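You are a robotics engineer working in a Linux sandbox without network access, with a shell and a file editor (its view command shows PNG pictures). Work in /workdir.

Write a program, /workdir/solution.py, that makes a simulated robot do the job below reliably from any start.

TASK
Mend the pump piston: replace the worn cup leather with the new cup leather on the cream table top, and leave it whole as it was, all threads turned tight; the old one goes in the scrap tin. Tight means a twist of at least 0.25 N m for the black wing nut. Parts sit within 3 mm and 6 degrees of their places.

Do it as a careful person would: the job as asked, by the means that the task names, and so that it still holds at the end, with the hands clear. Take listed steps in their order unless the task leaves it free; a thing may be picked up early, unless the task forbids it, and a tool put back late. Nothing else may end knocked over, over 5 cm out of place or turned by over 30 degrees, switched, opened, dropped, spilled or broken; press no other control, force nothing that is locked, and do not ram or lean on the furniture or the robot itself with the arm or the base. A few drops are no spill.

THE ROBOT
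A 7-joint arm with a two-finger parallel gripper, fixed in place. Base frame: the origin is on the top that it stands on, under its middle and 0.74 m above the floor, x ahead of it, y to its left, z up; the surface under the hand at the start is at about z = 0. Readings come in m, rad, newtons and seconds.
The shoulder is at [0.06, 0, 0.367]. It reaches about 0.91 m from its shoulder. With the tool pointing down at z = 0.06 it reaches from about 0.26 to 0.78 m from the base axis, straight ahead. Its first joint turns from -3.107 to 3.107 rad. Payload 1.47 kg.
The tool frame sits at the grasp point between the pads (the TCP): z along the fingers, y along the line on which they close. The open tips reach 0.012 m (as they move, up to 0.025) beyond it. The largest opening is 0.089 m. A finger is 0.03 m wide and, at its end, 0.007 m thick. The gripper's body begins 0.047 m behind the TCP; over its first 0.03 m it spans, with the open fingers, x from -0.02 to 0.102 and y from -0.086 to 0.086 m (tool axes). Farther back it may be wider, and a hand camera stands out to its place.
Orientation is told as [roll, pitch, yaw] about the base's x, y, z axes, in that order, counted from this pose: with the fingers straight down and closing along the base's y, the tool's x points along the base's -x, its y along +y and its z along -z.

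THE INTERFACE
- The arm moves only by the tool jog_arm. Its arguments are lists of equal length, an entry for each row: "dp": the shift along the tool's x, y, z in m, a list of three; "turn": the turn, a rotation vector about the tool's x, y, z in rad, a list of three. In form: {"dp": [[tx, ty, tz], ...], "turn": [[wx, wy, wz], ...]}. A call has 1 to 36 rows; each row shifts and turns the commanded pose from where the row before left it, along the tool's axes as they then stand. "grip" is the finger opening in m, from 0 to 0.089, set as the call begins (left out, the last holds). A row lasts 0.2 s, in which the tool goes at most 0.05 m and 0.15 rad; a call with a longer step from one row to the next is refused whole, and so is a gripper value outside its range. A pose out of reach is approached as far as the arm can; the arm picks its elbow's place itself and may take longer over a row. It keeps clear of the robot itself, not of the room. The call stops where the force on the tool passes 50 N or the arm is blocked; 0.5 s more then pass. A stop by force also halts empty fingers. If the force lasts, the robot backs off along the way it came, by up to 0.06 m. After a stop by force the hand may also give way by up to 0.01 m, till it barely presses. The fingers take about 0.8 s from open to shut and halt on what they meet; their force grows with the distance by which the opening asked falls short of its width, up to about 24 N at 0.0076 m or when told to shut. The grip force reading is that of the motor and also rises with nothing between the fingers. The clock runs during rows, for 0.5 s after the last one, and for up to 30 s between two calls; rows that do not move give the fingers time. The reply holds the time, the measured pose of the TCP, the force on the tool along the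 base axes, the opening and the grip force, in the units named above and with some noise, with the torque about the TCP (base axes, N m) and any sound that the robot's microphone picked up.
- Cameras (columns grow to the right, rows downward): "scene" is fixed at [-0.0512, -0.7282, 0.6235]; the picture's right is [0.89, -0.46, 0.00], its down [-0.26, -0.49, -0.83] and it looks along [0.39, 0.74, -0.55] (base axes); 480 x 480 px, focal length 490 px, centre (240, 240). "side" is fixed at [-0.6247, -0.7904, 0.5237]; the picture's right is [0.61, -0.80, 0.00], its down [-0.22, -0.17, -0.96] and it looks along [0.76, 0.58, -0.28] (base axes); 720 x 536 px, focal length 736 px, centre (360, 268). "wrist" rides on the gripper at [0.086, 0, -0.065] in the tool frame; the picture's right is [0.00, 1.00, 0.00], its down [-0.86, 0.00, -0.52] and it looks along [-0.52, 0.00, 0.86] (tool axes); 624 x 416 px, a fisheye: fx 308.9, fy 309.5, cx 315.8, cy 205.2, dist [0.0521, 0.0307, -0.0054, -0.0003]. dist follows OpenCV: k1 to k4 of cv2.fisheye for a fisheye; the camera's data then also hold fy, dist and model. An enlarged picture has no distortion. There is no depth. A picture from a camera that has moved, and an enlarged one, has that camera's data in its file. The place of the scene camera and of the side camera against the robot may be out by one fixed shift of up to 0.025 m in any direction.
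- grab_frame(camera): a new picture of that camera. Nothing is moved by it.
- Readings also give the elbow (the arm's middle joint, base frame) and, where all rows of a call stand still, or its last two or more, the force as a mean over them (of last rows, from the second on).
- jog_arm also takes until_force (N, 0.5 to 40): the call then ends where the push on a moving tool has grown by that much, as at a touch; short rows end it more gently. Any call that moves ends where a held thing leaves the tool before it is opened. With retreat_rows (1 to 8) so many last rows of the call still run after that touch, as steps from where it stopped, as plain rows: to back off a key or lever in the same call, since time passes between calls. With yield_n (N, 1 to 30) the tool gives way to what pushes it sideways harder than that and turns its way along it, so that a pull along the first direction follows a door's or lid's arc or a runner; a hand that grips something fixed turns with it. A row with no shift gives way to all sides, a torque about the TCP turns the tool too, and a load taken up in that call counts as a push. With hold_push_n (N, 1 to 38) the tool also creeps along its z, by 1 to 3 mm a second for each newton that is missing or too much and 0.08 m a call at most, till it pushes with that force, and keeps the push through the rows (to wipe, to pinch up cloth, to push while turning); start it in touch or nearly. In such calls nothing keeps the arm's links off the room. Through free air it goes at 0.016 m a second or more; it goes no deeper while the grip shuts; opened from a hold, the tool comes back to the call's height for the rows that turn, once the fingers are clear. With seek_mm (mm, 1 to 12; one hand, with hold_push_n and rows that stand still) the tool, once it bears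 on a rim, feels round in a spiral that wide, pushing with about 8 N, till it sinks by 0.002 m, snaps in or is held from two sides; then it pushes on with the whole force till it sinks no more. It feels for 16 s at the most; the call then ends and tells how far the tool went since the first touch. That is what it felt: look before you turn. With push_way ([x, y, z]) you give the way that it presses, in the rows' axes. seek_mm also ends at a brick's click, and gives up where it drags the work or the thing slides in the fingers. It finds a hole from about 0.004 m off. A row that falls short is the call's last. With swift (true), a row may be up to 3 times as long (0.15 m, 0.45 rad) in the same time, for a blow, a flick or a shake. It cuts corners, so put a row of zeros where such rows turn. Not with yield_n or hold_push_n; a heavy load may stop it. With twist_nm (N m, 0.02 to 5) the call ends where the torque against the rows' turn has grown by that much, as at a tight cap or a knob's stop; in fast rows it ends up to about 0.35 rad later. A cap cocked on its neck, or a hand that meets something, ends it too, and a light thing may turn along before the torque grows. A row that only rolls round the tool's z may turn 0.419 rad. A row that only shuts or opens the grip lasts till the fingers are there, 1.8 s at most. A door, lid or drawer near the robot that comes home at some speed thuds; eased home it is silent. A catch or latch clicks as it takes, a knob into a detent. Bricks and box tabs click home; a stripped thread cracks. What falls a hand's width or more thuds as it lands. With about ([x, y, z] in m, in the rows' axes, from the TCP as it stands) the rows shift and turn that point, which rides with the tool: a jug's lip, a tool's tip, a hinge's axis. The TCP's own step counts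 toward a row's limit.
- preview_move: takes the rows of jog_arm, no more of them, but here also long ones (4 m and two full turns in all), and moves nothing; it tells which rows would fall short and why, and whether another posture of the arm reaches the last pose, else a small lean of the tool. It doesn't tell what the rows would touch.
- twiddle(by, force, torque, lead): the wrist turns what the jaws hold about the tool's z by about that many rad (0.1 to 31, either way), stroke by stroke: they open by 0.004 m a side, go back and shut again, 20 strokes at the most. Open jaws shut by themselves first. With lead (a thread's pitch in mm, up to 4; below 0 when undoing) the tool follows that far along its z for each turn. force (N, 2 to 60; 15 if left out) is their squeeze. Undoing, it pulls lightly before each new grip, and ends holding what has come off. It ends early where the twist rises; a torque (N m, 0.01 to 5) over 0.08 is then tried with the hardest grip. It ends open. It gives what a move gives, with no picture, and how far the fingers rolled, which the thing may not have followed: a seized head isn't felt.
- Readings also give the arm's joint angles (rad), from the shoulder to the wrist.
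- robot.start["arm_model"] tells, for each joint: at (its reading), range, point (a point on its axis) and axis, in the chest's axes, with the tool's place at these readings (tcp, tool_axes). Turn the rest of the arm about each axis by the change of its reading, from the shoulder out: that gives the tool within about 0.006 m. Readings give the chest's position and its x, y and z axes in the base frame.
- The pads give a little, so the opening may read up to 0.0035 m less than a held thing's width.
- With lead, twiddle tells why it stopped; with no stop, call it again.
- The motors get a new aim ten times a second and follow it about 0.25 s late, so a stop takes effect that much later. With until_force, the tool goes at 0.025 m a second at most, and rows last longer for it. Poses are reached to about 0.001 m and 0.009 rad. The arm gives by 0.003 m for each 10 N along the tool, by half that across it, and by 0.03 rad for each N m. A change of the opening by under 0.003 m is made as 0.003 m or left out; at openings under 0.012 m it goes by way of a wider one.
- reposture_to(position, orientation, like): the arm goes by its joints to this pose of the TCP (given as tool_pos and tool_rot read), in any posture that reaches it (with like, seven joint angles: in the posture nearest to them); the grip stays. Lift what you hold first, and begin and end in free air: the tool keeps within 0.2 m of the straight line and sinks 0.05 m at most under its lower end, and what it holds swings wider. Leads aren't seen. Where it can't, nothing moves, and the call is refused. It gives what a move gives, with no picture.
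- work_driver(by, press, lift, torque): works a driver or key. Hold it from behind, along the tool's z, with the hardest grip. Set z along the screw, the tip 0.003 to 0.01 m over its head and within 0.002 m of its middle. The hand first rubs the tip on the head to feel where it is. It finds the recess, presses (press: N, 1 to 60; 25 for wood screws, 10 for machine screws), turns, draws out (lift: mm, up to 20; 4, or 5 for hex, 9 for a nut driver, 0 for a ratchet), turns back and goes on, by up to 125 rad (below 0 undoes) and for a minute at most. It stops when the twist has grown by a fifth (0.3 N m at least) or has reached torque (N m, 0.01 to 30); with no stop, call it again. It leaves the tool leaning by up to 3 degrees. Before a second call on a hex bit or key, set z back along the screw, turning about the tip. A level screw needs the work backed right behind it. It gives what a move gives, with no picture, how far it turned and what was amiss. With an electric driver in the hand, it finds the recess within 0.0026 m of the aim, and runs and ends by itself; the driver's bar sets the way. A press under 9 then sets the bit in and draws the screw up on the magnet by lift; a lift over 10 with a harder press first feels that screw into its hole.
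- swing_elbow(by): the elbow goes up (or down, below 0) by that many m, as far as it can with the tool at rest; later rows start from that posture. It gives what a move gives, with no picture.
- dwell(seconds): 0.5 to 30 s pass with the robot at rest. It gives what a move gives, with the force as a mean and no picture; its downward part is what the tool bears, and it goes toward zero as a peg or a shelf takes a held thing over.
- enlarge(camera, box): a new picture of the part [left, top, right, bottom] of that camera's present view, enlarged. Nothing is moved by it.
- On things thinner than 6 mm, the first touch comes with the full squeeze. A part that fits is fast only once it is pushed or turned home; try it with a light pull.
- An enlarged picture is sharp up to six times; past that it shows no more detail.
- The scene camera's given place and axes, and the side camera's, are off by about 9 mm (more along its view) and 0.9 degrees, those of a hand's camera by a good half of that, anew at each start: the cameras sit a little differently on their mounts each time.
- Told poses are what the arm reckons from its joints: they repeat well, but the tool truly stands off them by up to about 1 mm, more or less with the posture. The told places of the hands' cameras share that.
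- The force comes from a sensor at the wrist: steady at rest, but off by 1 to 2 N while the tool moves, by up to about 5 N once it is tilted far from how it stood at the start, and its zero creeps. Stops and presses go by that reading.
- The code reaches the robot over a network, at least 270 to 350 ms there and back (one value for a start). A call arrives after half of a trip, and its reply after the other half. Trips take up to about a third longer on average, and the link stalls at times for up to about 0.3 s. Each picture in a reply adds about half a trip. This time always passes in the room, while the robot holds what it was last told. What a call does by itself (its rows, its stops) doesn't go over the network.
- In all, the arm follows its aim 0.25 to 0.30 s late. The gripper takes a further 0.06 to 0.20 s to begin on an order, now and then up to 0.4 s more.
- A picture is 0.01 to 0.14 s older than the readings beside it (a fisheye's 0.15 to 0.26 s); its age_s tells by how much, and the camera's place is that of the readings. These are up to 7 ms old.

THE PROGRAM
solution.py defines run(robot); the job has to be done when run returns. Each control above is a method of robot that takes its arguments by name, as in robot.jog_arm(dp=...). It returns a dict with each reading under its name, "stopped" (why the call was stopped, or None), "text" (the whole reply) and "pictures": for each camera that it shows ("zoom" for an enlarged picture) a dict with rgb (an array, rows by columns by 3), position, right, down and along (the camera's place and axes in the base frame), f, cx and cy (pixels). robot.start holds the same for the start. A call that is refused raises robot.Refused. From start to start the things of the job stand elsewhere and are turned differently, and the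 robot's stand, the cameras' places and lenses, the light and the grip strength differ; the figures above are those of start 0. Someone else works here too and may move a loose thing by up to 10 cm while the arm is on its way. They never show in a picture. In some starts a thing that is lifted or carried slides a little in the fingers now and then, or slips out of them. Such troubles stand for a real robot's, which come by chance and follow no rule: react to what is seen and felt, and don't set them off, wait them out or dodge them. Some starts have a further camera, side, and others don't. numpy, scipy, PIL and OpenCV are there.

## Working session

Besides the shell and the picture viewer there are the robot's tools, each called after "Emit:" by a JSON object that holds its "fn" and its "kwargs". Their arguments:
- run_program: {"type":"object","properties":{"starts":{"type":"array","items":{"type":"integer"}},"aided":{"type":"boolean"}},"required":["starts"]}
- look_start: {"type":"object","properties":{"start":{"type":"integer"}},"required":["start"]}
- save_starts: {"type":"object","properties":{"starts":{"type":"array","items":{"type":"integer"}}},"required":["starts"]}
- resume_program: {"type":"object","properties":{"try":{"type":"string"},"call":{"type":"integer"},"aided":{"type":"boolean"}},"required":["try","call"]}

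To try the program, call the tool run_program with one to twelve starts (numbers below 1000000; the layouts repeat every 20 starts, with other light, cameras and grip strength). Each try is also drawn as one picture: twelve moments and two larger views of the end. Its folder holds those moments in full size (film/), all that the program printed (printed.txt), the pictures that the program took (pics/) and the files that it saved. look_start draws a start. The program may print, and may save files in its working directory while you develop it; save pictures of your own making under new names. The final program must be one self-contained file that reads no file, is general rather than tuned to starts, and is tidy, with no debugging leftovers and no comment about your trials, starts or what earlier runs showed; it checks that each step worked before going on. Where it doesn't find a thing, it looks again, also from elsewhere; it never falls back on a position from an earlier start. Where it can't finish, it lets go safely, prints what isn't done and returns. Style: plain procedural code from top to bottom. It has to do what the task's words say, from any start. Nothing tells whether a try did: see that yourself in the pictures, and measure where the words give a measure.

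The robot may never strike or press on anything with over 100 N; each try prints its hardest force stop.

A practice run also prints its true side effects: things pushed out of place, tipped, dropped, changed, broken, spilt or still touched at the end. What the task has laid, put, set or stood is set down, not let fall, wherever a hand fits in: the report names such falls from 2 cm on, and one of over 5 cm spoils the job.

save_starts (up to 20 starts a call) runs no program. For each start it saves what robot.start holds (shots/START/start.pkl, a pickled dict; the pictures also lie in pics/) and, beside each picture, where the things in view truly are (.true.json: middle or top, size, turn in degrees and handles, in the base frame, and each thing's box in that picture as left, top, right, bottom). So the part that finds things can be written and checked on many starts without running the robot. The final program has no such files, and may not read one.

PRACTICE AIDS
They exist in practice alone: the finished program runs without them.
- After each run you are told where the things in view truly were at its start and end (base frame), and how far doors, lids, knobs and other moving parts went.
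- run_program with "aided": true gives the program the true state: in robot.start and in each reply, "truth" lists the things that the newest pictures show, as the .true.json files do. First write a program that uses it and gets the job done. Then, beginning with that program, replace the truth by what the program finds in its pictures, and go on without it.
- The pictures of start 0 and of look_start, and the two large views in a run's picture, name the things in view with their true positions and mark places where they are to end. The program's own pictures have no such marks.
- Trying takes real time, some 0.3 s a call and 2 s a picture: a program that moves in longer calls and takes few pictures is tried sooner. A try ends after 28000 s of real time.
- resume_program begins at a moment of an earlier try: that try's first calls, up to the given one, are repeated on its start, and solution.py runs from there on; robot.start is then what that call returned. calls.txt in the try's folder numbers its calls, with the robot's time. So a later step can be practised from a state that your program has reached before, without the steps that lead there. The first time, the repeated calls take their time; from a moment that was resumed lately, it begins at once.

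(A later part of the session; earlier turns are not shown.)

Emit:
{"fn": "run_program", "kwargs": {"starts": [244,260,261,262,263,265,266,267,268,269,275,276]}}

```text
start 244: the program ran to its end; ended at 753 s after 338 calls; force stops 0; side effects: none; picture: runs/029_start244/film.png
truly, at the start (base frame, m): valve cage middle [0.34, -0.1, 0.028], turned -90.0 degrees; cup leather middle [0.251, -0.095, 0.008], turned 167.0 degrees; brass spacer middle [0.34, -0.1, 0.057], turned -90.0 degrees; cup leather middle [0.34, -0.1, 0.077], turned -90.0 degrees; iron keeper middle [0.34, -0.1, 0.086], turned -90.0 degrees; black wing nut middle [0.34, -0.1, 0.108], turned -90.0 degrees; worn cup leather middle [0.34, -0.1, 0.048], turned -90.0 degrees; scrap tin top [0.289, 0.232, 0.004], turned -130.0 degrees; pump piston leaflet middle [0.608, -0.133, 0.133], turned -85.0 degrees
truly, at the end (base frame, m): valve cage middle [0.34, -0.1, 0.028], turned -90.0 degrees; cup leather middle [0.34, -0.1, 0.047], turned -146.0 degrees; brass spacer middle [0.341, -0.1, 0.057], turned -95.0 degrees; cup leather middle [0.341, -0.1, 0.077], turned -98.0 degrees; iron keeper middle [0.341, -0.1, 0.086], turned -94.0 degrees; black wing nut middle [0.34, -0.1, 0.108], turned 44.0 degrees; worn cup leather middle [0.29, 0.232, 0.012], turned 0.0 degrees; scrap tin top [0.289, 0.232, 0.004], turned -130.0 degrees; pump piston leaflet middle [0.608, -0.133, 0.133], turned -85.0 degrees
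The piston is mended.
t 753.2

start 260: the program ran to its end; ended at 787 s after 367 calls; force stops 0; side effects: none; picture: runs/029_start260/film.png
truly, at the start (base frame, m): valve cage middle [0.34, -0.25, 0.028], turned -90.0 degrees; cup leather middle [0.221, -0.172, 0.008], turned 17.0 degrees; brass spacer middle [0.34, -0.25, 0.057], turned -90.0 degrees; cup leather middle [0.34, -0.25, 0.077], turned -90.0 degrees; iron keeper middle [0.34, -0.25, 0.086], turned -90.0 degrees; black wing nut middle [0.34, -0.25, 0.108], turned -90.0 degrees; worn cup leather middle [0.34, -0.25, 0.048], turned -90.0 degrees; scrap tin top [0.242, 0.02, 0.004], turned -86.0 degrees; pump piston leaflet middle [0.555, -0.252, 0.133], turned -97.0 degrees
truly, at the end (base frame, m): valve cage middle [0.34, -0.25, 0.028], turned -93.0 degrees; cup leather middle [0.34, -0.251, 0.047], turned -80.0 degrees; brass spacer middle [0.339, -0.249, 0.057], turned -88.0 degrees; cup leather middle [0.341, -0.249, 0.077], turned -101.0 degrees; iron keeper middle [0.34, -0.25, 0.086], turned -95.0 degrees; black wing nut middle [0.34, -0.25, 0.108], turned 15.0 degrees; worn cup leather middle [0.243, 0.021, 0.012], turned 41.0 degrees; scrap tin top [0.242, 0.02, 0.004], turned -86.0 degrees; pump piston leaflet middle [0.555, -0.252, 0.133], turned -97.0 degrees; scrap tin middle [0.242, 0.02, 0.018], turned -86.0 degrees
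The piston is mended.
t 787.3

start 261: the program ran to its end; ended at 789 s after 362 calls; force stops 0; side effects: none; picture: runs/029_start261/film.png
truly, at the start (base frame, m): valve cage middle [0.29, -0.2, 0.028], turned -90.0 degrees; cup leather middle [0.156, -0.181, 0.008], turned -114.0 degrees; brass spacer middle [0.29, -0.2, 0.057], turned -90.0 degrees; cup leather middle [0.29, -0.2, 0.077], turned -90.0 degrees; iron keeper middle [0.29, -0.2, 0.086], turned -90.0 degrees; black wing nut middle [0.29, -0.2, 0.108], turned -90.0 degrees; worn cup leather middle [0.29, -0.2, 0.048], turned -90.0 degrees; scrap tin top [0.312, 0.019, 0.004], turned -96.0 degrees; pump piston leaflet middle [0.542, -0.155, 0.133], turned -87.0 degrees
truly, at the end (base frame, m): valve cage middle [0.29, -0.2, 0.028], turned -90.0 degrees; cup leather middle [0.29, -0.2, 0.047], turned -131.0 degrees; brass spacer middle [0.291, -0.2, 0.057], turned -88.0 degrees; cup leather middle [0.291, -0.2, 0.077], turned -75.0 degrees; iron keeper middle [0.291, -0.2, 0.086], turned -86.0 degrees; black wing nut middle [0.29, -0.2, 0.108], turned 20.0 degrees; worn cup leather middle [0.312, 0.019, 0.012], turned 10.0 degrees; scrap tin top [0.312, 0.019, 0.004], turned -96.0 degrees; pump piston leaflet middle [0.542, -0.155, 0.133], turned -87.0 degrees; scrap tin middle [0.312, 0.019, 0.018], turned -96.0 degrees
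The piston is mended.
t 788.8

start 262: the program ran to its end; ended at 710 s after 335 calls; force stops 0; side effects: none; picture: runs/029_start262/film.png
truly, at the start (base frame, m): valve cage middle [0.134, -0.276, 0.028], turned -135.0 degrees; cup leather middle [0.229, -0.119, 0.008], turned 87.0 degrees; brass spacer middle [0.134, -0.276, 0.057], turned -135.0 degrees; cup leather middle [0.134, -0.276, 0.077], turned -135.0 degrees; iron keeper middle [0.134, -0.276, 0.086], turned -135.0 degrees; black wing nut middle [0.134, -0.276, 0.108], turned -135.0 degrees; worn cup leather middle [0.134, -0.276, 0.048], turned -135.0 degrees; scrap tin top [0.328, 0.055, 0.004], turned -131.0 degrees; pump piston leaflet middle [0.309, -0.44, 0.133], turned -134.0 degrees
truly, at the end (base frame, m): valve cage middle [0.134, -0.276, 0.028], turned -135.0 degrees; cup leather middle [0.134, -0.276, 0.047], turned -41.0 degrees; brass spacer middle [0.134, -0.277, 0.057], turned -129.0 degrees; cup leather middle [0.134, -0.276, 0.077], turned -132.0 degrees; iron keeper middle [0.134, -0.276, 0.086], turned -133.0 degrees; black wing nut middle [0.134, -0.276, 0.108], turned -11.0 degrees; worn cup leather middle [0.329, 0.055, 0.012], turned 20.0 degrees; scrap tin top [0.327, 0.055, 0.004], turned -131.0 degrees; pump piston leaflet middle [0.309, -0.44, 0.133], turned -134.0 degrees
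The piston is mended.
t 709.8

start 263: the program ran to its end; ended at 710 s after 320 calls; force stops 0; side effects: none; picture: runs/029_start263/film.png
truly, at the start (base frame, m): valve cage middle [0.39, -0.1, 0.028], turned -90.0 degrees; cup leather middle [0.288, -0.109, 0.008], turned -36.0 degrees; brass spacer middle [0.39, -0.1, 0.057], turned -90.0 degrees; cup leather middle [0.39, -0.1, 0.077], turned -90.0 degrees; iron keeper middle [0.39, -0.1, 0.086], turned -90.0 degrees; black wing nut middle [0.39, -0.1, 0.108], turned -90.0 degrees; worn cup leather middle [0.39, -0.1, 0.048], turned -90.0 degrees; scrap tin top [0.335, 0.213, 0.004], turned -63.0 degrees; scrap tin middle [0.335, 0.213, 0.018], turned -63.0 degrees
truly, at the end (base frame, m): valve cage middle [0.39, -0.1, 0.028], turned -90.0 degrees; cup leather middle [0.391, -0.1, 0.047], turned -6.0 degrees; brass spacer middle [0.391, -0.1, 0.057], turned -94.0 degrees; cup leather middle [0.391, -0.1, 0.077], turned -98.0 degrees; iron keeper middle [0.39, -0.1, 0.086], turned -94.0 degrees; black wing nut middle [0.39, -0.1, 0.108], turned 44.0 degrees; worn cup leather middle [0.336, 0.213, 0.012], turned 70.0 degrees; scrap tin top [0.335, 0.213, 0.004], turned -63.0 degrees; pump piston leaflet middle [0.602, -0.066, 0.133], turned -106.0 degrees; scrap tin middle [0.335, 0.213, 0.018], turned -63.0 degrees
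The piston is mended.
t 709.9

start 265: the program ran to its end; ended at 534 s after 273 calls; force stops 0; side effects: none; picture: runs/029_start265/film.png
truly, at the start (base frame, m): valve cage middle [0.34, 0.35, 0.028], turned -90.0 degrees; cup leather middle [0.245, 0.155, 0.008], turned -36.0 degrees; brass spacer middle [0.34, 0.35, 0.057], turned -90.0 degrees; cup leather middle [0.34, 0.35, 0.077], turned -90.0 degrees; iron keeper middle [0.34, 0.35, 0.086], turned -90.0 degrees; black wing nut middle [0.34, 0.35, 0.108], turned -90.0 degrees; worn cup leather middle [0.34, 0.35, 0.048], turned -90.0 degrees; scrap tin top [0.332, 0.659, 0.004], turned -92.0 degrees; pump barrel middle [0.64, -0.05, 0.13], turned -90.0 degrees; tallow pot middle [0.34, -0.08, 0.031], turned -90.0 degrees; pump piston leaflet middle [0.552, 0.405, 0.133], turned -102.0 degrees
truly, at the end (base frame, m): valve cage middle [0.34, 0.35, 0.028], turned -90.0 degrees; cup leather middle [0.362, 0.285, 0.015], turned -82.0 degrees; brass spacer middle [0.11, 0.406, 0.013], turned 32.0 degrees; cup leather middle [0.381, 0.136, 0.008], turned -47.0 degrees; iron keeper middle [0.244, 0.474, 0.012], turned 18.0 degrees; black wing nut middle [0.196, 0.3, 0.01], turned -136.0 degrees; worn cup leather middle [0.332, 0.659, 0.012], turned -28.0 degrees; scrap tin top [0.331, 0.659, 0.004], turned -92.0 degrees
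Stopped: the new leather was not found. Not done: new leather fitted; brass spacer fitted; upper leather fitted; iron keeper fitted; wing nut screwed on tight
t 533.9

start 266: the program ran to its end; ended at 769 s after 362 calls; force stops 0; side effects: none; picture: runs/029_start266/film.png
truly, at the start (base frame, m): valve cage middle [0.39, -0.15, 0.028], turned -90.0 degrees; cup leather middle [0.425, -0.055, 0.008], turned -100.0 degrees; brass spacer middle [0.39, -0.15, 0.057], turned -90.0 degrees; cup leather middle [0.39, -0.15, 0.077], turned -90.0 degrees; iron keeper middle [0.39, -0.15, 0.086], turned -90.0 degrees; black wing nut middle [0.39, -0.15, 0.108], turned -90.0 degrees; worn cup leather middle [0.39, -0.15, 0.048], turned -90.0 degrees; scrap tin top [0.271, 0.211, 0.004], turned -73.0 degrees; scrap tin middle [0.271, 0.211, 0.018], turned -73.0 degrees; pump handle middle [0.5, 0.485, 0.012], turned -90.0 degrees
truly, at the end (base frame, m): valve cage middle [0.39, -0.15, 0.028], turned -90.0 degrees; cup leather middle [0.39, -0.15, 0.047], turned 69.0 degrees; brass spacer middle [0.39, -0.15, 0.057], turned -120.0 degrees; cup leather middle [0.391, -0.149, 0.077], turned -81.0 degrees; iron keeper middle [0.39, -0.149, 0.086], turned -91.0 degrees; black wing nut middle [0.39, -0.15, 0.108], turned 27.0 degrees; worn cup leather middle [0.272, 0.211, 0.012], turned 71.0 degrees; scrap tin top [0.271, 0.211, 0.004], turned -73.0 degrees; pump piston leaflet middle [0.62, -0.003, 0.133], turned -81.0 degrees
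The piston is mended.
t 769.1

start 267: the program ran to its end; ended at 720 s after 336 calls; force stops 0; side effects: none; picture: runs/029_start267/film.png
truly, at the start (base frame, m): valve cage middle [0.34, 0.35, 0.028], turned -90.0 degrees; cup leather middle [0.347, 0.252, 0.008], turned 12.0 degrees; brass spacer middle [0.34, 0.35, 0.057], turned -90.0 degrees; cup leather middle [0.34, 0.35, 0.077], turned -90.0 degrees; iron keeper middle [0.34, 0.35, 0.086], turned -90.0 degrees; black wing nut middle [0.34, 0.35, 0.108], turned -90.0 degrees; worn cup leather middle [0.34, 0.35, 0.048], turned -90.0 degrees; scrap tin top [0.225, 0.621, 0.004], turned -96.0 degrees; pump piston leaflet middle [0.571, 0.419, 0.133], turned -87.0 degrees
truly, at the end (base frame, m): valve cage middle [0.34, 0.35, 0.028], turned -90.0 degrees; cup leather middle [0.341, 0.35, 0.047], turned 69.0 degrees; brass spacer middle [0.34, 0.35, 0.057], turned -87.0 degrees; cup leather middle [0.34, 0.35, 0.077], turned -92.0 degrees; iron keeper middle [0.341, 0.35, 0.086], turned -87.0 degrees; black wing nut middle [0.34, 0.35, 0.108], turned -70.0 degrees; worn cup leather middle [0.226, 0.626, 0.012], turned -41.0 degrees; scrap tin top [0.225, 0.622, 0.004], turned -96.0 degrees; pump piston leaflet middle [0.571, 0.419, 0.133], turned -87.0 degrees; scrap tin middle [0.225, 0.622, 0.018], turned -96.0 degrees
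The piston is mended.
t 720.3

start 268: the program ran to its end; ended at 709 s after 340 calls; force stops 0; side effects: none; picture: runs/029_start268/film.png
truly, at the start (base frame, m): valve cage middle [0.29, -0.15, 0.028], turned -90.0 degrees; cup leather middle [0.153, -0.319, 0.008], turned -43.0 degrees; brass spacer middle [0.29, -0.15, 0.057], turned -90.0 degrees; cup leather middle [0.29, -0.15, 0.077], turned -90.0 degrees; iron keeper middle [0.29, -0.15, 0.086], turned -90.0 degrees; black wing nut middle [0.29, -0.15, 0.108], turned -90.0 degrees; worn cup leather middle [0.29, -0.15, 0.048], turned -90.0 degrees; scrap tin top [0.289, 0.106, 0.004], turned -86.0 degrees; scrap tin middle [0.289, 0.106, 0.018], turned -86.0 degrees; pump piston leaflet middle [0.518, -0.076, 0.133], turned -73.0 degrees; pump handle middle [0.4, 0.485, 0.012], turned -90.0 degrees
truly, at the end (base frame, m): valve cage middle [0.29, -0.15, 0.028], turned -90.0 degrees; cup leather middle [0.29, -0.15, 0.047], turned -91.0 degrees; brass spacer middle [0.29, -0.15, 0.057], turned -90.0 degrees; cup leather middle [0.29, -0.151, 0.077], turned -89.0 degrees; iron keeper middle [0.29, -0.15, 0.086], turned -89.0 degrees; black wing nut middle [0.29, -0.15, 0.108], turned 30.0 degrees; worn cup leather middle [0.29, 0.107, 0.012], turned 67.0 degrees; scrap tin top [0.289, 0.106, 0.004], turned -86.0 degrees; pump piston leaflet middle [0.518, -0.076, 0.133], turned -73.0 degrees; scrap tin middle [0.289, 0.106, 0.018], turned -86.0 degrees
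The piston is mended.
t 708.7

start 269: the program ran to its end; ended at 761 s after 359 calls; force stops 0; side effects: none; picture: runs/029_start269/film.png
truly, at the start (base frame, m): valve cage middle [0.559, 0.007, 0.028], turned -135.0 degrees; cup leather middle [0.474, -0.1, 0.008], turned -78.0 degrees; brass spacer middle [0.559, 0.007, 0.057], turned -135.0 degrees; cup leather middle [0.559, 0.007, 0.077], turned -135.0 degrees; iron keeper middle [0.559, 0.007, 0.086], turned -135.0 degrees; black wing nut middle [0.559, 0.007, 0.108], turned -135.0 degrees; worn cup leather middle [0.559, 0.007, 0.048], turned -135.0 degrees; scrap tin top [0.697, 0.257, 0.004], turned -134.0 degrees; tallow pot middle [0.254, -0.297, 0.031], turned -135.0 degrees; pump barrel middle [0.488, -0.488, 0.13], turned -135.0 degrees
truly, at the end (base frame, m): valve cage middle [0.559, 0.007, 0.028], turned -135.0 degrees; cup leather middle [0.559, 0.006, 0.047], turned -153.0 degrees; brass spacer middle [0.559, 0.007, 0.057], turned -135.0 degrees; cup leather middle [0.559, 0.007, 0.077], turned -135.0 degrees; iron keeper middle [0.559, 0.007, 0.086], turned 4.0 degrees; black wing nut middle [0.559, 0.007, 0.108], turned -138.0 degrees; worn cup leather middle [0.695, 0.258, 0.012], turned 110.0 degrees; scrap tin top [0.697, 0.257, 0.004], turned -134.0 degrees; pump piston leaflet middle [0.866, 0.022, 0.133], turned -128.0 degrees; scrap tin middle [0.697, 0.257, 0.018], turned -134.0 degrees
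The piston is mended.
t 760.4

start 275: the program ran to its end; ended at 866 s after 396 calls; force stops 0; side effects: none; picture: runs/029_start275/film.png
truly, at the start (base frame, m): valve cage middle [0.39, -0.25, 0.028], turned -90.0 degrees; cup leather middle [0.163, -0.314, 0.008], turned -111.0 degrees; brass spacer middle [0.39, -0.25, 0.057], turned -90.0 degrees; cup leather middle [0.39, -0.25, 0.077], turned -90.0 degrees; iron keeper middle [0.39, -0.25, 0.086], turned -90.0 degrees; black wing nut middle [0.39, -0.25, 0.108], turned -90.0 degrees; worn cup leather middle [0.39, -0.25, 0.048], turned -90.0 degrees; scrap tin top [0.351, 0.021, 0.004], turned -65.0 degrees; pump piston leaflet middle [0.599, -0.021, 0.133], turned -94.0 degrees; scrap tin middle [0.351, 0.021, 0.018], turned -65.0 degrees
truly, at the end (base frame, m): valve cage middle [0.39, -0.25, 0.028], turned -90.0 degrees; cup leather middle [0.39, -0.25, 0.047], turned -166.0 degrees; brass spacer middle [0.391, -0.25, 0.057], turned -90.0 degrees; cup leather middle [0.391, -0.25, 0.077], turned -93.0 degrees; iron keeper middle [0.391, -0.25, 0.086], turned -90.0 degrees; black wing nut middle [0.39, -0.25, 0.108], turned 27.0 degrees; worn cup leather middle [0.351, 0.023, 0.012], turned 40.0 degrees; scrap tin top [0.351, 0.021, 0.004], turned -65.0 degrees; pump piston leaflet middle [0.599, -0.021, 0.133], turned -94.0 degrees; scrap tin middle [0.351, 0.021, 0.018], turned -65.0 degrees
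The piston is mended.
t 866.2

start 276: the program ran to its end; ended at 884 s after 395 calls; force stops 0; side effects: none; picture: runs/029_start276/film.png
truly, at the start (base frame, m): valve cage middle [0.3, -0.39, 0.028], turned -180.0 degrees; cup leather middle [0.151, -0.382, 0.008], turned -145.0 degrees; brass spacer middle [0.3, -0.39, 0.057], turned -180.0 degrees; cup leather middle [0.3, -0.39, 0.077], turned -180.0 degrees; iron keeper middle [0.3, -0.39, 0.086], turned -180.0 degrees; black wing nut middle [0.3, -0.39, 0.108], turned -180.0 degrees; worn cup leather middle [0.3, -0.39, 0.048], turned -180.0 degrees; scrap tin top [0.633, -0.351, 0.004], turned -151.0 degrees
truly, at the end (base frame, m): valve cage middle [0.3, -0.39, 0.028], turned 180.0 degrees; cup leather middle [0.3, -0.391, 0.047], turned 178.0 degrees; brass spacer middle [0.299, -0.39, 0.057], turned 179.0 degrees; cup leather middle [0.3, -0.391, 0.077], turned 179.0 degrees; iron keeper middle [0.3, -0.391, 0.086], turned -180.0 degrees; black wing nut middle [0.3, -0.39, 0.108], turned -172.0 degrees; worn cup leather middle [0.634, -0.351, 0.012], turned -64.0 degrees; scrap tin top [0.633, -0.351, 0.004], turned -151.0 degrees; pump piston leaflet middle [0.366, -0.595, 0.133], turned 171.0 degrees
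The piston is mended.
t 883.4
```

```bash
cd /workdir && grep -n "bring" runs/029_start265/log.txt; python3 dev/brief.py 029_start265 180 273 all | cut -c1-210; ls runs/029_start265
```

```text
42:>bring ['wing nut', 'park', 'parked']
184:<bring None 
185:>bring ['iron keeper', 'park', 'parked']
220:<bring None 
221:>bring ['upper leather', 'park', 'parked']
257:<bring None 
258:>bring ['brass spacer', 'park', 'parked']
294:<bring None 
295:>bring ['worn leather', 'put_in_tin', 'in_tin']
344:<bring None 
345:>bring ['new leather', 'fit_on_rod', 'seated']
#180 7  [0.3819 0.2703 0.4192] [0.006 -0.002 -2.45] F [-0.5 -0.4 -0.1] w 0.0496 q [1.5 0.7 -1.4 1.4 -2.5 -1.6 2.6]
#185 12  [0.3603 0.3119 0.2886] [-0.004 0.002 3.093] F [-0.1 -0.5 -0.1] w 0.0496 q [1.7 1.2 -1.7 1.7 -2.0 -1.7 3.1]  out of reach approached as far as the arm can: row 7 (row 7: joint 6 7 at its end (1 is at th
#186 7  [0.3593 0.3116 0.2855] [-0.003 0.002 3.086] F [-0.1 -0.1 -0.4] w 0.0496 q [1.7 1.2 -1.7 1.8 -1.9 -1.6 3.1]  out of reach approached as far as the arm can: row 1 (row 1: joint 6 7 at its end (1 is at the
#187 13  [0.3586 0.3115 0.2823] [-0.005 0.002 3.077] F [-0.3 -0.3 -0.1] w 0.0496 q [1.7 1.2 -1.7 1.8 -1.9 -1.7 3.1]  out of reach approached as far as the arm can: row 1 (row 1: joint 6 7 at its end (1 is at th
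#188 2  [0.3592 0.3099 0.2923] [-0.016 0.007 3.077] F [0.0 -0.3 -0.6] w 0.0496 q [1.7 1.2 -1.7 1.8 -1.9 -1.7 3.1]  out of reach approached as far as the arm can: row 1 (row 1: joint 6 7 at its end (1 is at the 
#189 3  [0.358 0.3086 0.2978] [-0.014 0.007 3.086] F [-0.3 -0.2 -0.3] w 0.0496 q [1.7 1.2 -1.7 1.8 -2.0 -1.7 3.1]  out of reach approached as far as the arm can: row 1 (row 1: joint 6 7 at its end (1 is at the 
#190 4  [0.3584 0.3074 0.3011] [-0.016 0.007 3.084] F [-0.5 -0.1 -0.4] w 0.0496 q [1.7 1.2 -1.7 1.8 -2.0 -1.7 3.1]  out of reach approached as far as the arm can: row 1 (row 1: joint 6 7 at its end (1 is at the
#191 4  [0.3576 0.3063 0.3098] [-0.014 0.009 3.094] F [-0.1 -0.1 -0.3] w 0.0496 q [1.7 1.2 -1.7 1.7 -2.0 -1.7 3.1]  out of reach approached as far as the arm can: row 1 (row 1: joint 6 7 at its end (1 is at the
#192 7  [0.357 0.3036 0.3184] [-0.014 0.007 3.094] F [-0.3 -0.2 -0.3] w 0.0496 q [1.7 1.1 -1.8 1.7 -2.0 -1.7 3.1]  out of reach approached as far as the arm can: row 1 (row 1: joint 6 7 at its end (1 is at the 
#193 12  [0.356 0.3021 0.3273] [-0.018 0.016 3.103] F [-0.1 -0.3 -0.2] w 0.0496 q [1.7 1.1 -1.8 1.7 -2.0 -1.7 3.1]  out of reach approached as far as the arm can: row 2 (row 2: joint 6 7 at its end (1 is at the
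#198 6  [0.3557 0.302 0.3223] [-0.017 0.016 3.089] F [-0.3 -0.2 -0.2] w 0.0496 q [1.7 1.1 -1.8 1.7 -2.0 -1.6 3.1]  out of reach approached as far as the arm can: row 1 (row 1: joint 6 7 at its end (1 is at the 
#199 9  [0.3557 0.3021 0.3184] [-0.026 0.012 3.081] F [-0.2 -0.5 -0.3] w 0.0496 q [1.7 1.1 -1.8 1.8 -2.0 -1.7 3.1]  out of reach approached as far as the arm can: row 1 (row 1: joint 6 7 at its end (1 is at the
#200 16  [0.3554 0.3018 0.3158] [-0.026 0.012 3.072] F [-0.2 -0.2 -0.1] w 0.0496 q [1.7 1.1 -1.8 1.8 -2.0 -1.7 3.1]  out of reach approached as far as the arm can: row 1 (row 1: joint 6 7 at its end (1 is at th
FIT #201 [0.3568, 0.3024, 0.2932] tilt 0.02 ang 0.002 score 0.79
<check_grip True foot [0.001, -0.0001, 0.0226] lean 0.002
#202 6  [0.3543 0.3014 0.3109] [-0.028 0.021 3.063] F [-0.3 0.0 0.2] w 0.0496 q [1.7 1.2 -1.8 1.8 -2.0 -1.6 3.1]  out of reach approached as far as the arm can: row 1 (row 1: joint 6 7 at its end (1 is at the s
#203 10  [0.3545 0.3016 0.3072] [-0.03 0.021 3.051] F [-0.4 -0.3 -0.4] w 0.0496 q [1.7 1.2 -1.8 1.8 -2.0 -1.6 3.1]  out of reach approached as far as the arm can: row 1 (row 1: joint 6 7 at its end (1 is at the
#204 18  [0.3535 0.3012 0.3027] [-0.03 0.023 3.041] F [-0.3 -0.2 -0.2] w 0.0496 q [1.7 1.2 -1.8 1.8 -2.0 -1.7 3.1]  out of reach approached as far as the arm can: row 1 (row 1: joint 6 7 at its end (1 is at the
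#205 6  [0.3534 0.3011 0.2999] [-0.03 0.021 3.032] F [-0.4 0.0 -0.1] w 0.0496 q [1.7 1.2 -1.8 1.8 -2.0 -1.6 3.1]  out of reach approached as far as the arm can: row 1 (row 1: joint 6 7 at its end (1 is at the s
#206 10  [0.3533 0.3013 0.2964] [-0.038 0.019 3.023] F [-0.2 -0.3 -0.1] w 0.0496 q [1.7 1.2 -1.8 1.8 -1.9 -1.6 3.1]  out of reach approached as far as the arm can: row 1 (row 1: joint 6 7 at its end (1 is at th
#207 17  [0.3525 0.3008 0.292] [-0.04 0.026 3.016] F [-0.5 -0.5 0.0] w 0.0496 q [1.7 1.2 -1.8 1.9 -1.9 -1.7 3.1]  out of reach approached as far as the arm can: row 1 (row 1: joint 6 7 at its end (1 is at the s
#208 6  [0.3526 0.3003 0.2898] [-0.04 0.026 3.009] F [-0.4 -0.3 -0.2] w 0.0496 q [1.7 1.2 -1.8 1.9 -1.9 -1.6 3.1]  out of reach approached as far as the arm can: row 1 (row 1: joint 6 7 at its end (1 is at the 
#209 9  [0.3527 0.3002 0.2865] [-0.04 0.026 3.007] F [-0.5 -0.2 -0.1] w 0.0496 q [1.7 1.2 -1.8 1.9 -1.9 -1.6 3.1]  out of reach approached as far as the arm can: row 1 (row 1: joint 6 7 at its end (1 is at the 
#210 16  [0.3527 0.3004 0.2843] [-0.04 0.026 2.998] F [-0.5 -0.3 -0.2] w 0.0496 q [1.7 1.3 -1.8 1.9 -1.9 -1.7 3.1]  out of reach approached as far as the arm can: row 1 (row 1: joint 6 7 at its end (1 is at the
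#211 36 {uf4} [0.3528 0.3006 0.1077] [-0.012 0.028 3.0] F [-0.6 -0.2 -0.2] w 0.0496 q [1.7 1.4 -1.4 2.0 -1.7 -1.3 3.0]
#212 9 {uf4} [0.3532 0.3008 0.0686] [-0.004 0.03 3.0] F [-0.4 -0.4 -0.4] w 0.0496 q [1.7 1.4 -1.4 2.0 -1.6 -1.3 3.0]
<slide_onto_rod True
#213 2 {grip: 0.071} [0.3533 0.3008 0.0687] [-0.004 0.03 3.0] F [-0.37 -0.4 -0.1] w 0.0708 q [1.7 1.4 -1.4 2.0 -1.6 -1.3 3.0]
#214 4  [0.3534 0.3007 0.1802] [-0.004 0.03 3.0] F [-0.4 -0.4 -0.2] w 0.0708 q [1.7 1.3 -1.6 2.0 -1.8 -1.4 3.1]
#215 5  [0.3537 0.2992 0.2624] [-0.002 0.03 3.0] F [-0.5 -0.4 0.0] w 0.0708 q [1.7 1.3 -1.8 1.9 -1.9 -1.7 3.1]  out of reach approached as far as the arm can: row 3 (row 3: joint 6 7 at its end (1 is at the sho
#216 4  [0.354 0.2981 0.2712] [-0.002 0.028 3.009] F [-0.4 -0.6 -0.1] w 0.0708 q [1.7 1.3 -1.8 1.9 -1.9 -1.7 3.1]  out of reach approached as far as the arm can: row 1 (row 1: joint 6 7 at its end (1 is at the 
#217 6  [0.3538 0.2974 0.2807] [-0.002 0.029 3.009] F [-0.6 -0.2 -0.2] w 0.0708 q [1.7 1.3 -1.8 1.9 -1.9 -1.7 3.1]  out of reach approached as far as the arm can: row 2 (row 2: joint 6 7 at its end (1 is at the
#218 5  [0.3532 0.2954 0.2918] [-0.01 0.026 3.018] F [-0.1 -0.2 -0.1] w 0.0708 q [1.7 1.2 -1.8 1.8 -1.9 -1.7 3.1]  out of reach approached as far as the arm can: row 1 (row 1: joint 6 7 at its end (1 is at the 
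#219 8  [0.3538 0.2941 0.3002] [-0.01 0.026 3.018] F [-0.3 -0.3 -0.2] w 0.0708 q [1.7 1.2 -1.8 1.8 -2.0 -1.7 3.1]  out of reach approached as far as the arm can: row 1 (row 1: joint 6 7 at its end (1 is at the 
#220 13  [0.3532 0.2925 0.3094] [-0.017 0.026 3.03] F [-0.3 -0.5 -0.1] w 0.0708 q [1.7 1.2 -1.8 1.8 -2.0 -1.7 3.1]  out of reach approached as far as the arm can: row 2 (row 2: joint 6 7 at its end (1 is at the
#221 0  [0.3533 0.3007 0.4202] [0.0 0.002 3.045] F [-0.2 -0.5 0.1] w 0.0708 q [0.8 -0.2 0.0 2.0 0.0 1.4 0.9]
#222 8  [0.339 0.3504 0.1798] [0.0 -0.002 2.463] F [-0.4 -0.2 0.1] w 0.0708 q [0.8 0.2 0.1 2.3 -0.0 0.7 1.6]
FIT #223 [0.3338, 0.356, 0.0179] tilt 0.00 ang 0.000 score 0.35
<look_on_rod False
<look_at False
#224 14 {grip: 0.089} [0.3406 0.3501 0.3206] [-0.002 0.297 -2.239] F [-0.5 -0.3 -0.3] w 0.0888 q [0.8 -0.3 0.0 2.4 0.0 0.7 -0.0]
<sightings [[0.366, 0.2724, 0.0]]
#226 20  [0.3832 0.1872 0.18] [-0.001 -0.447 1.763] F [-0.5 -0.2 0.0] w 0.0888 q [0.5 -0.1 -0.1 2.6 0.8 0.6 1.1]
FIT #227 [0.363, 0.2824, 0.0075] tilt 3.14 ang 0.000 score 0.44
<look_at False
#228 8  [0.3386 0.3506 0.1803] [-0.002 -0.002 2.466] F [-0.3 -0.4 0.0] w 0.0888 q [0.8 0.2 0.0 2.3 -0.0 0.7 1.6]
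FIT #229 [0.3339, 0.3558, 0.02] tilt 0.00 ang 0.000 score 0.35
<look_on_rod False
#230 5  [0.3388 0.3495 0.3198] [-0.004 -0.004 2.466] F [-0.4 -0.3 0.0] w 0.0888 q [0.8 -0.1 0.1 2.1 0.0 1.1 1.6]
#231 16 {grip: 0.089} [0.224 0.3872 0.4195] [0.002 0.546 -1.969] F [-0.4 -0.3 -0.1] w 0.0888 q [1.3 -0.6 -0.1 2.5 -0.1 0.7 0.1]
#233 8 {grip: 0.089} [0.4208 0.2161 0.4204] [-0.005 0.55 -2.602] F [-0.7 -0.5 0.1] w 0.0888 q [0.8 -0.6 -0.3 2.5 -0.3 0.7 0.2]
#235 8 {grip: 0.089} [0.4778 -0.0377 0.421] [0.001 0.55 3.056] F [-0.6 -0.4 -0.1] w 0.0888 q [0.4 -0.7 -0.4 2.5 -0.5 0.7 0.3]
#237 8 {grip: 0.089} [0.375 -0.2771 0.4207] [-0.003 0.553 2.415] F [-0.2 -0.1 -0.1] w 0.0888 q [-0.0 -0.7 -0.6 2.5 -0.7 0.8 0.5]
#239 8 {grip: 0.089} [0.152 -0.4098 0.4198] [0.0 0.552 1.796] F [-0.3 -0.1 -0.1] w 0.0888 q [-0.4 -0.8 -0.7 2.5 -0.8 0.9 0.6]
<sightings [[0.364, 0.28, 0.0], [0.26, -0.672, 0.0], [0.196, -0.82, 0.0], [0.104, -0.208, 0.0], [0.608, -0.204, 0.0], [0.052, -0.312, 0.0], 
#241 26  [0.3713 0.1933 0.1801] [0.005 -0.45 1.628] F [-0.4 -0.4 0.1] w 0.0888 q [0.5 -0.1 -0.1 2.7 0.8 0.6 1.2]
FIT #242 [0.362, 0.2681, 0.028] tilt 1.57 ang 6.296 score 0.43
<look_at False
#243 22  [0.1117 -0.2354 0.1787] [-0.003 -0.152 1.779] F [-0.3 -0.3 -0.1] w 0.0888 q [-0.6 -0.6 -0.8 2.9 -0.5 0.9 0.4]
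FIT #244 [0.0929, -0.2189, 0.0075] tilt 0.00 ang 0.000 score 0.10
<look_at False
#245 13  [0.2615 -0.6711 0.1806] [-0.004 0.003 1.862] F [-0.5 -0.5 0.1] w 0.0888 q [-1.0 1.1 -0.6 0.9 0.6 1.3 -0.2]
FIT #246 [0.2696, -0.6815, 0.0075] tilt 0.00 ang 0.000 score 0.19
<look_at False
#247 5  [0.1819 -0.735 0.1802] [0.003 0.448 1.742] F [-0.6 -0.3 0.0] w 0.0888 q [-1.0 1.0 -0.6 1.4 0.8 0.6 -0.5]
FIT #248 [0.1943, -0.8026, 0.028] tilt 1.57 ang -0.043 score 0.40
<look_at False
#249 5  [0.1817 -0.7345 0.3202] [0.003 0.448 1.742] F [-0.6 -0.5 0.0] w 0.0888 q [-0.9 0.8 -0.7 1.3 0.7 0.8 -0.3]
#250 13 {grip: 0.089} [-0.1072 -0.4901 0.4194] [-0.001 0.551 1.236] F [-0.4 -0.4 0.0] w 0.0888 q [0.2 0.4 -2.2 2.2 0.6 0.7 -0.4]
#252 13 {grip: 0.089} [0.3191 -0.4512 0.4202] [0.0 0.55 2.091] F [-0.5 -1.0 -0.1] w 0.0888 q [0.8 0.6 -2.1 2.2 0.8 0.8 -0.6]
#254 10 {grip: 0.089} [0.539 -0.2018 0.4199] [0.0 0.552 2.738] F [-0.6 -0.4 -0.1] w 0.0888 q [1.3 0.7 -2.0 2.2 1.0 0.9 -0.7]
#256 10 {grip: 0.089} [0.5614 0.1293 0.4202] [0.0 0.552 -2.885] F [-0.6 -0.2 -0.1] w 0.0888 q [1.9 0.9 -2.0 2.2 1.1 1.1 -0.8]
#258 10 {grip: 0.089} [0.3835 0.4073 0.4214] [0.002 0.546 -2.246] F [-0.5 -0.6 -0.1] w 0.0888 q [2.1 1.6 -2.3 2.1 1.7 1.8 -0.8]
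#260 13 {grip: 0.089} [0.1967 0.4581 0.4215] [-0.001 0.552 -1.864] F [-0.4 -0.5 0.0] w 0.0888 q [2.1 2.0 -2.6 2.3 2.0 2.4 -0.8]  out of reach approached as far as the arm can: row 6 (row 6: the arm would meet t
#261 13 {grip: 0.089} [0.1729 0.4647 0.4213] [0.0 0.551 -1.808] F [-0.4 -0.3 0.0] w 0.0888 q [2.0 2.0 -2.7 2.3 2.1 2.5 -0.7]  out of reach approached as far as the arm can: row 2 (row 2: the arm would meet the 
#262 22 {grip: 0.089} [0.1731 0.4648 0.4214] [-0.002 0.552 -1.81] F [-0.4 -0.4 -0.2] w 0.0888 q [2.0 2.0 -2.7 2.3 2.1 2.5 -0.7]  out of reach approached as far as the arm can: row 1 (row 1: the arm would meet t
<sightings [[0.364, 0.272, 0.0], [0.292, -0.772, 0.0], [-0.108, -0.228, 0.0], [0.144, -0.328, 0.0], [-0.1, -0.348, 0.0], [0.096, -0.296, 0.0
#264 6  [0.1598 0.408 0.4199] [-0.002 0.004 -1.806] F [-0.4 -0.3 0.3] w 0.0888 q [2.1 1.7 -2.6 1.8 1.4 2.6 -1.1]
#265 0  [0.1591 0.4082 0.4206] [0.002 0.0 -1.806] F [-0.4 -0.3 -0.3] w 0.0888 q [1.3 -0.2 -0.0 2.0 -0.0 1.4 -0.0]
#266 35  [0.1437 -0.3271 0.18] [0.002 0.0 1.817] F [-0.6 -0.4 -0.1] w 0.0888 q [-0.1 -0.4 -1.2 2.7 -0.6 0.7 0.5]
FIT #267 [0.1707, -0.3005, 0.0075] tilt 0.00 ang 0.000 score 0.20
<look_at False
#268 10  [-0.1077 -0.2275 0.1801] [-0.002 0.005 0.941] F [-0.4 -0.5 0.1] w 0.0888 q [-1.6 -0.4 -0.7 2.9 -0.4 0.7 0.3]
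FIT #269 [-0.1157, -0.2394, 0.028] tilt 1.57 ang 4.169 score 0.39
<look_at False
#270 23  [0.2664 -0.6906 0.1784] [-0.003 0.447 1.855] F [-0.6 -0.3 -0.2] w 0.0888 q [-1.1 0.8 -0.2 1.5 0.4 0.4 -0.2]
FIT #271 [0.2991, -0.7874, 0.028] tilt 1.57 ang 1.542 score 0.41
<look_at False
#272 2 {grip: 0.072} [0.2661 -0.6904 0.1779] [-0.003 0.445 1.858] F [-0.58 -0.39 0.01] w 0.072 q [-1.1 0.8 -0.2 1.5 0.4 0.4 -0.2]
#273 5  [0.266 -0.6896 0.3216] [-0.003 0.447 1.859] F [-0.6 -0.5 -0.1] w 0.072 q [-1.0 0.6 -0.3 1.4 0.3 0.7 -0.2]
<stop_safely None
calls.txt
film
film.png
fits.pkl
log.txt
p_005.png
p_007.png
p_009.png
p_011.png
p_013.png
p_015.png
p_017.png
p_019.png
p_021.png
p_023.png
p_025.png
p_030.png
p_032.png
p_105.png
p_107.png
p_119.png
p_121.png
p_134.png
p_136.png
p_149.png
p_151.png
p_153.png
p_160.png
p_167.png
p_169.png
p_171.png
p_201.png
p_223.png
p_225.png
p_227.png
p_229.png
p_232.png
p_234.png
p_236.png
p_238.png
p_240.png
p_242.png
p_244.png
p_246.png
p_248.png
p_251.png
p_253.png
p_255.png
p_257.png
p_259.png
p_263.png
p_267.png
p_269.png
p_271.png
pics
printed.txt
solution.py
```

```bash
cd /workdir && sed -n 330,392p runs/029_start265/log.txt | cut -c1-330
```

```text
    <set_down True 
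  <put_in_tin True 
  >locate ['scrap tin']
    >look_at ['scrap tin', [0.332, 0.6591, 0.0]]
      #166 345.5 3  [0.3028, 0.6453, 0.2195] [-0.002, 0.142, -2.717] F [-0.2, -0.5, -0.3] M 0.02 w 0.0716 q [0.9, 0.9, 0.5, 1.2, -0.6, 1.1, 1.1] 
      FIT #167 [0.332, 0.66, 0.0175] tilt 0.00 ang 1.542 score 0.93
    <look_at True 
  <locate None 
  >locate ['worn leather']
    >look_at ['worn leather', [0.332, 0.6591, 0.004]]
      #168 347.5 2  [0.3074, 0.6483, 0.1794] [0.002, 0.148, -2.707] F [-0.2, -0.3, -0.2] M 0.02 w 0.0712 q [0.9, 0.9, 0.5, 1.2, -0.6, 1.1, 1.1] 
      FIT #169 [0.3318, 0.6592, 0.0115] tilt 0.00 ang 0.000 score 0.92
    <look_at True 
  <locate None 
<bring None 
>bring ['new leather', 'fit_on_rod', 'seated']
  >locate ['new leather']
    >look_at ['new leather', [0.248, 0.156, 0.0]]
      #170 352.1 16  [0.2476, 0.1569, 0.1787] [0.0, 0.005, -2.452] F [-0.3, -0.1, -0.3] M 0.01 w 0.0716 q [0.3, -0.6, 0.5, 3.0, 0.4, 0.7, -0.3] 
      FIT #171 [0.2454, 0.155, 0.0075] tilt 0.00 ang 0.000 score 0.90
    <look_at True 
  <locate None 
  >pick_up ['new leather', []]
    >grip_stance ['new leather', []]
    <grip_stance [0.6964, 0.0, 0.0] 
      #172 353.9 2 {'grip': 0.072} [0.2459, 0.1549, 0.1802] [-0.004, -0.002, -2.444] F [-0.2, -0.1, -0.1] M 0.01 w 0.0716 q [0.3, -0.6, 0.5, 3.0, 0.4, 0.7, -0.3] 
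      #173 356.3 4  [0.2459, 0.1543, 0.0651] [0.005, 0.005, -2.444] F [-0.3, -0.1, 0.0] M 0.01 w 0.0716 q [0.2, 0.1, 0.2, 3.0, -0.8, 0.0, 0.6] 
      #174 359.0 9 {'until_force': 4} [0.2461, 0.1547, 0.0288] [0.002, -0.002, -2.444] F [-0.4, -0.3, 0.3] M 0.01 w 0.0716 q [0.9, 0.4, -0.5, 2.8, -1.3, -0.2, 1.1] 
      #175 360.2 2  [0.2448, 0.1549, 0.0291] [0.002, -0.002, -2.444] F [-0.2, -0.4, -0.2] M 0.0 w 0.0716 q [0.9, 0.4, -0.5, 2.8, -1.3, -0.2, 1.1] 
      #176 361.5 2  [0.2447, 0.155, 0.0301] [-0.007, 0.002, -2.452] F [-0.2, 0.0, 0.0] M 0.01 w 0.0716 q [0.9, 0.4, -0.5, 2.8, -1.3, -0.2, 1.1] 
      #177 363.8 2 {'grip': 0.0} [0.2445, 0.1552, 0.0305] [-0.007, 0.004, -2.451] F [-0.33, -0.18, 3.09] M 0.01 w 0.0496 q [0.9, 0.4, -0.5, 2.8, -1.3, -0.2, 1.1] 
    >take_hold ['new leather']
    <take_hold True foot [0.0005, 0.0009, 0.023] lean 0.004
  <pick_up True 
      #178 366.1 5  [0.2452, 0.1561, 0.1799] [0.0, 0.0, -2.443] F [-0.5, -0.4, -0.5] M 0.0 w 0.0496 q [2.1, 0.5, -1.7, 2.6, -2.4, -0.8, 2.3] 
  >slide_onto_rod [0.04, -0.6742]
      #179 368.0 5  [0.2445, 0.156, 0.3201] [-0.002, 0.0, -2.443] F [-0.5, -0.4, -0.3] M 0.0 w 0.0496 q [2.5, 0.6, -2.2, 2.4, -2.6, -1.2, 2.4] 
      #180 370.3 7  [0.3819, 0.2703, 0.4192] [0.006, -0.002, -2.45] F [-0.5, -0.4, -0.1] M 0.0 w 0.0496 q [1.5, 0.7, -1.4, 1.4, -2.5, -1.6, 2.6] 
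      #185 373.9 12  [0.3603, 0.3119, 0.2886] [-0.004, 0.002, 3.093] F [-0.1, -0.5, -0.1] M 0.01 w 0.0496 q [1.7, 1.2, -1.7, 1.7, -2.0, -1.7, 3.1]  out of reach, approached as far as the arm can: row 7 (row 7: joint 6, 7 at its end (1 is at the shoulder); short by 0.023 m and 0.122 rad)
      #186 374.9 7  [0.3593, 0.3116, 0.2855] [-0.003, 0.002, 3.086] F [-0.1, -0.1, -0.4] M 0.0 w 0.0496 q [1.7, 1.2, -1.7, 1.8, -1.9, -1.6, 3.1]  out of reach, approached as far as the arm can: row 1 (row 1: joint 6, 7 at its end (1 is at the shoulder); short by 0.017 m and 0.087 rad)
      #187 376.0 13  [0.3586, 0.3115, 0.2823] [-0.005, 0.002, 3.077] F [-0.3, -0.3, -0.1] M 0.01 w 0.0496 q [1.7, 1.2, -1.7, 1.8, -1.9, -1.7, 3.1]  out of reach, approached as far as the arm can: row 1 (row 1: joint 6, 7 at its end (1 is at the shoulder); short by 0.007 m and 0.035 rad)
      #188 377.1 2  [0.3592, 0.3099, 0.2923] [-0.016, 0.007, 3.077] F [0.0, -0.3, -0.6] M 0.0 w 0.0496 q [1.7, 1.2, -1.7, 1.8, -1.9, -1.7, 3.1]  out of reach, approached as far as the arm can: row 1 (row 1: joint 6, 7 at its end (1 is at the shoulder); short by 0.029 m and 0.017 rad)
      #189 378.2 3  [0.358, 0.3086, 0.2978] [-0.014, 0.007, 3.086] F [-0.3, -0.2, -0.3] M 0.0 w 0.0496 q [1.7, 1.2, -1.7, 1.8, -2.0, -1.7, 3.1]  out of reach, approached as far as the arm can: row 1 (row 1: joint 6, 7 at its end (1 is at the shoulder); short by 0.008 m and 0.017 rad)
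      #190 379.3 4  [0.3584, 0.3074, 0.3011] [-0.016, 0.007, 3.084] F [-0.5, -0.1, -0.4] M 0.0 w 0.0496 q [1.7, 1.2, -1.7, 1.8, -2.0, -1.7, 3.1]  out of reach, approached as far as the arm can: row 1 (row 1: joint 6, 7 at its end (1 is at the shoulder); short by 0.005 m and 0.0 rad)
      #191 380.4 4  [0.3576, 0.3063, 0.3098] [-0.014, 0.009, 3.094] F [-0.1, -0.1, -0.3] M 0.01 w 0.0496 q [1.7, 1.2, -1.7, 1.7, -2.0, -1.7, 3.1]  out of reach, approached as far as the arm can: row 1 (row 1: joint 6, 7 at its end (1 is at the shoulder); short by 0.031 m and 0.017 rad)
      #192 381.5 7  [0.357, 0.3036, 0.3184] [-0.014, 0.007, 3.094] F [-0.3, -0.2, -0.3] M 0.0 w 0.0496 q [1.7, 1.1, -1.8, 1.7, -2.0, -1.7, 3.1]  out of reach, approached as far as the arm can: row 1 (row 1: joint 6, 7 at its end (1 is at the shoulder); short by 0.01 m and 0.0 rad)
      #193 382.8 12  [0.356, 0.3021, 0.3273] [-0.018, 0.016, 3.103] F [-0.1, -0.3, -0.2] M 0.0 w 0.0496 q [1.7, 1.1, -1.8, 1.7, -2.0, -1.7, 3.1]  out of reach, approached as far as the arm can: row 2 (row 2: joint 6, 7 at its end (1 is at the shoulder); short by 0.01 m and 0.017 rad)
      #198 385.1 6  [0.3557, 0.302, 0.3223] [-0.017, 0.016, 3.089] F [-0.3, -0.2, -0.2] M 0.01 w 0.0496 q [1.7, 1.1, -1.8, 1.7, -2.0, -1.6, 3.1]  out of reach, approached as far as the arm can: row 1 (row 1: joint 6, 7 at its end (1 is at the shoulder); short by 0.027 m and 0.122 rad)
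      #199 386.2 9  [0.3557, 0.3021, 0.3184] [-0.026, 0.012, 3.081] F [-0.2, -0.5, -0.3] M 0.0 w 0.0496 q [1.7, 1.1, -1.8, 1.8, -2.0, -1.7, 3.1]  out of reach, approached as far as the arm can: row 1 (row 1: joint 6, 7 at its end (1 is at the shoulder); short by 0.015 m and 0.07 rad)
      #200 387.3 16  [0.3554, 0.3018, 0.3158] [-0.026, 0.012, 3.072] F [-0.2, -0.2, -0.1] M 0.01 w 0.0496 q [1.7, 1.1, -1.8, 1.8, -2.0, -1.7, 3.1]  out of reach, approached as far as the arm can: row 1 (row 1: joint 6, 7 at its end (1 is at the shoulder); short by 0.007 m and 0.035 rad)
    >check_grip []
      FIT #201 [0.3568, 0.3024, 0.2932] tilt 0.02 ang 0.002 score 0.79
    <check_grip True foot [0.001, -0.0001, 0.0226] lean 0.002
      #202 389.0 6  [0.3543, 0.3014, 0.3109] [-0.028, 0.021, 3.063] F [-0.3, 0.0, 0.2] M 0.01 w 0.0496 q [1.7, 1.2, -1.8, 1.8, -2.0, -1.6, 3.1]  out of reach, approached as far as the arm can: row 1 (row 1: joint 6, 7 at its end (1 is at the shoulder); short by 0.031 m and 0.105 rad)
      #203 390.0 10  [0.3545, 0.3016, 0.3072] [-0.03, 0.021, 3.051] F [-0.4, -0.3, -0.4] M 0.0 w 0.0496 q [1.7, 1.2, -1.8, 1.8, -2.0, -1.6, 3.1]  out of reach, approached as far as the arm can: row 1 (row 1: joint 6, 7 at its end (1 is at the shoulder); short by 0.015 m and 0.052 rad)
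      #204 391.1 18  [0.3535, 0.3012, 0.3027] [-0.03, 0.023, 3.041] F [-0.3, -0.2, -0.2] M 0.0 w 0.0496 q [1.7, 1.2, -1.8, 1.8, -2.0, -1.7, 3.1]  out of reach, approached as far as the arm can: row 1 (row 1: joint 6, 7 at its end (1 is at the shoulder); short by 0.006 m and 0.017 rad)
      #205 392.2 6  [0.3534, 0.3011, 0.2999] [-0.03, 0.021, 3.032] F [-0.4, 0.0, -0.1] M 0.01 w 0.0496 q [1.7, 1.2, -1.8, 1.8, -2.0, -1.6, 3.1]  out of reach, approached as far as the arm can: row 1 (row 1: joint 6, 7 at its end (1 is at the shoulder); short by 0.03 m and 0.105 rad)
      #206 393.3 10  [0.3533, 0.3013, 0.2964] [-0.038, 0.019, 3.023] F [-0.2, -0.3, -0.1] M 0.01 w 0.0496 q [1.7, 1.2, -1.8, 1.8, -1.9, -1.6, 3.1]  out of reach, approached as far as the arm can: row 1 (row 1: joint 6, 7 at its end (1 is at the shoulder); short by 0.014 m and 0.052 rad)
      #207 394.4 17  [0.3525, 0.3008, 0.292] [-0.04, 0.026, 3.016] F [-0.5, -0.5, 0.0] M 0.0 w 0.0496 q [1.7, 1.2, -1.8, 1.9, -1.9, -1.7, 3.1]  out of reach, approached as far as the arm can: row 1 (row 1: joint 6, 7 at its end (1 is at the shoulder); short by 0.006 m and 0.035 rad)
      #208 395.5 6  [0.3526, 0.3003, 0.2898] [-0.04, 0.026, 3.009] F [-0.4, -0.3, -0.2] M 0.01 w 0.0496 q [1.7, 1.2, -1.8, 1.9, -1.9, -1.6, 3.1]  out of reach, approached as far as the arm can: row 1 (row 1: joint 6, 7 at its end (1 is at the shoulder); short by 0.028 m and 0.105 rad)
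      #209 396.5 9  [0.3527, 0.3002, 0.2865] [-0.04, 0.026, 3.007] F [-0.5, -0.2, -0.1] M 0.01 w 0.0496 q [1.7, 1.2, -1.8, 1.9, -1.9, -1.6, 3.1]  out of reach, approached as far as the arm can: row 1 (row 1: joint 6, 7 at its end (1 is at the shoulder); short by 0.017 m and 0.07 rad)
      #210 397.6 16  [0.3527, 0.3004, 0.2843] [-0.04, 0.026, 2.998] F [-0.5, -0.3, -0.2] M 0.0 w 0.0496 q [1.7, 1.3, -1.8, 1.9, -1.9, -1.7, 3.1]  out of reach, approached as far as the arm can: row 1 (row 1: joint 6, 7 at its end (1 is at the shoulder); short by 0.008 m and 0.035 rad)
      #211 405.7 36 {'until_force': 4} [0.3528, 0.3006, 0.1077] [-0.012, 0.028, 3.0] F [-0.6, -0.2, -0.2] M 0.01 w 0.0496 q [1.7, 1.4, -1.4, 2.0, -1.7, -1.3, 3.0] 
```

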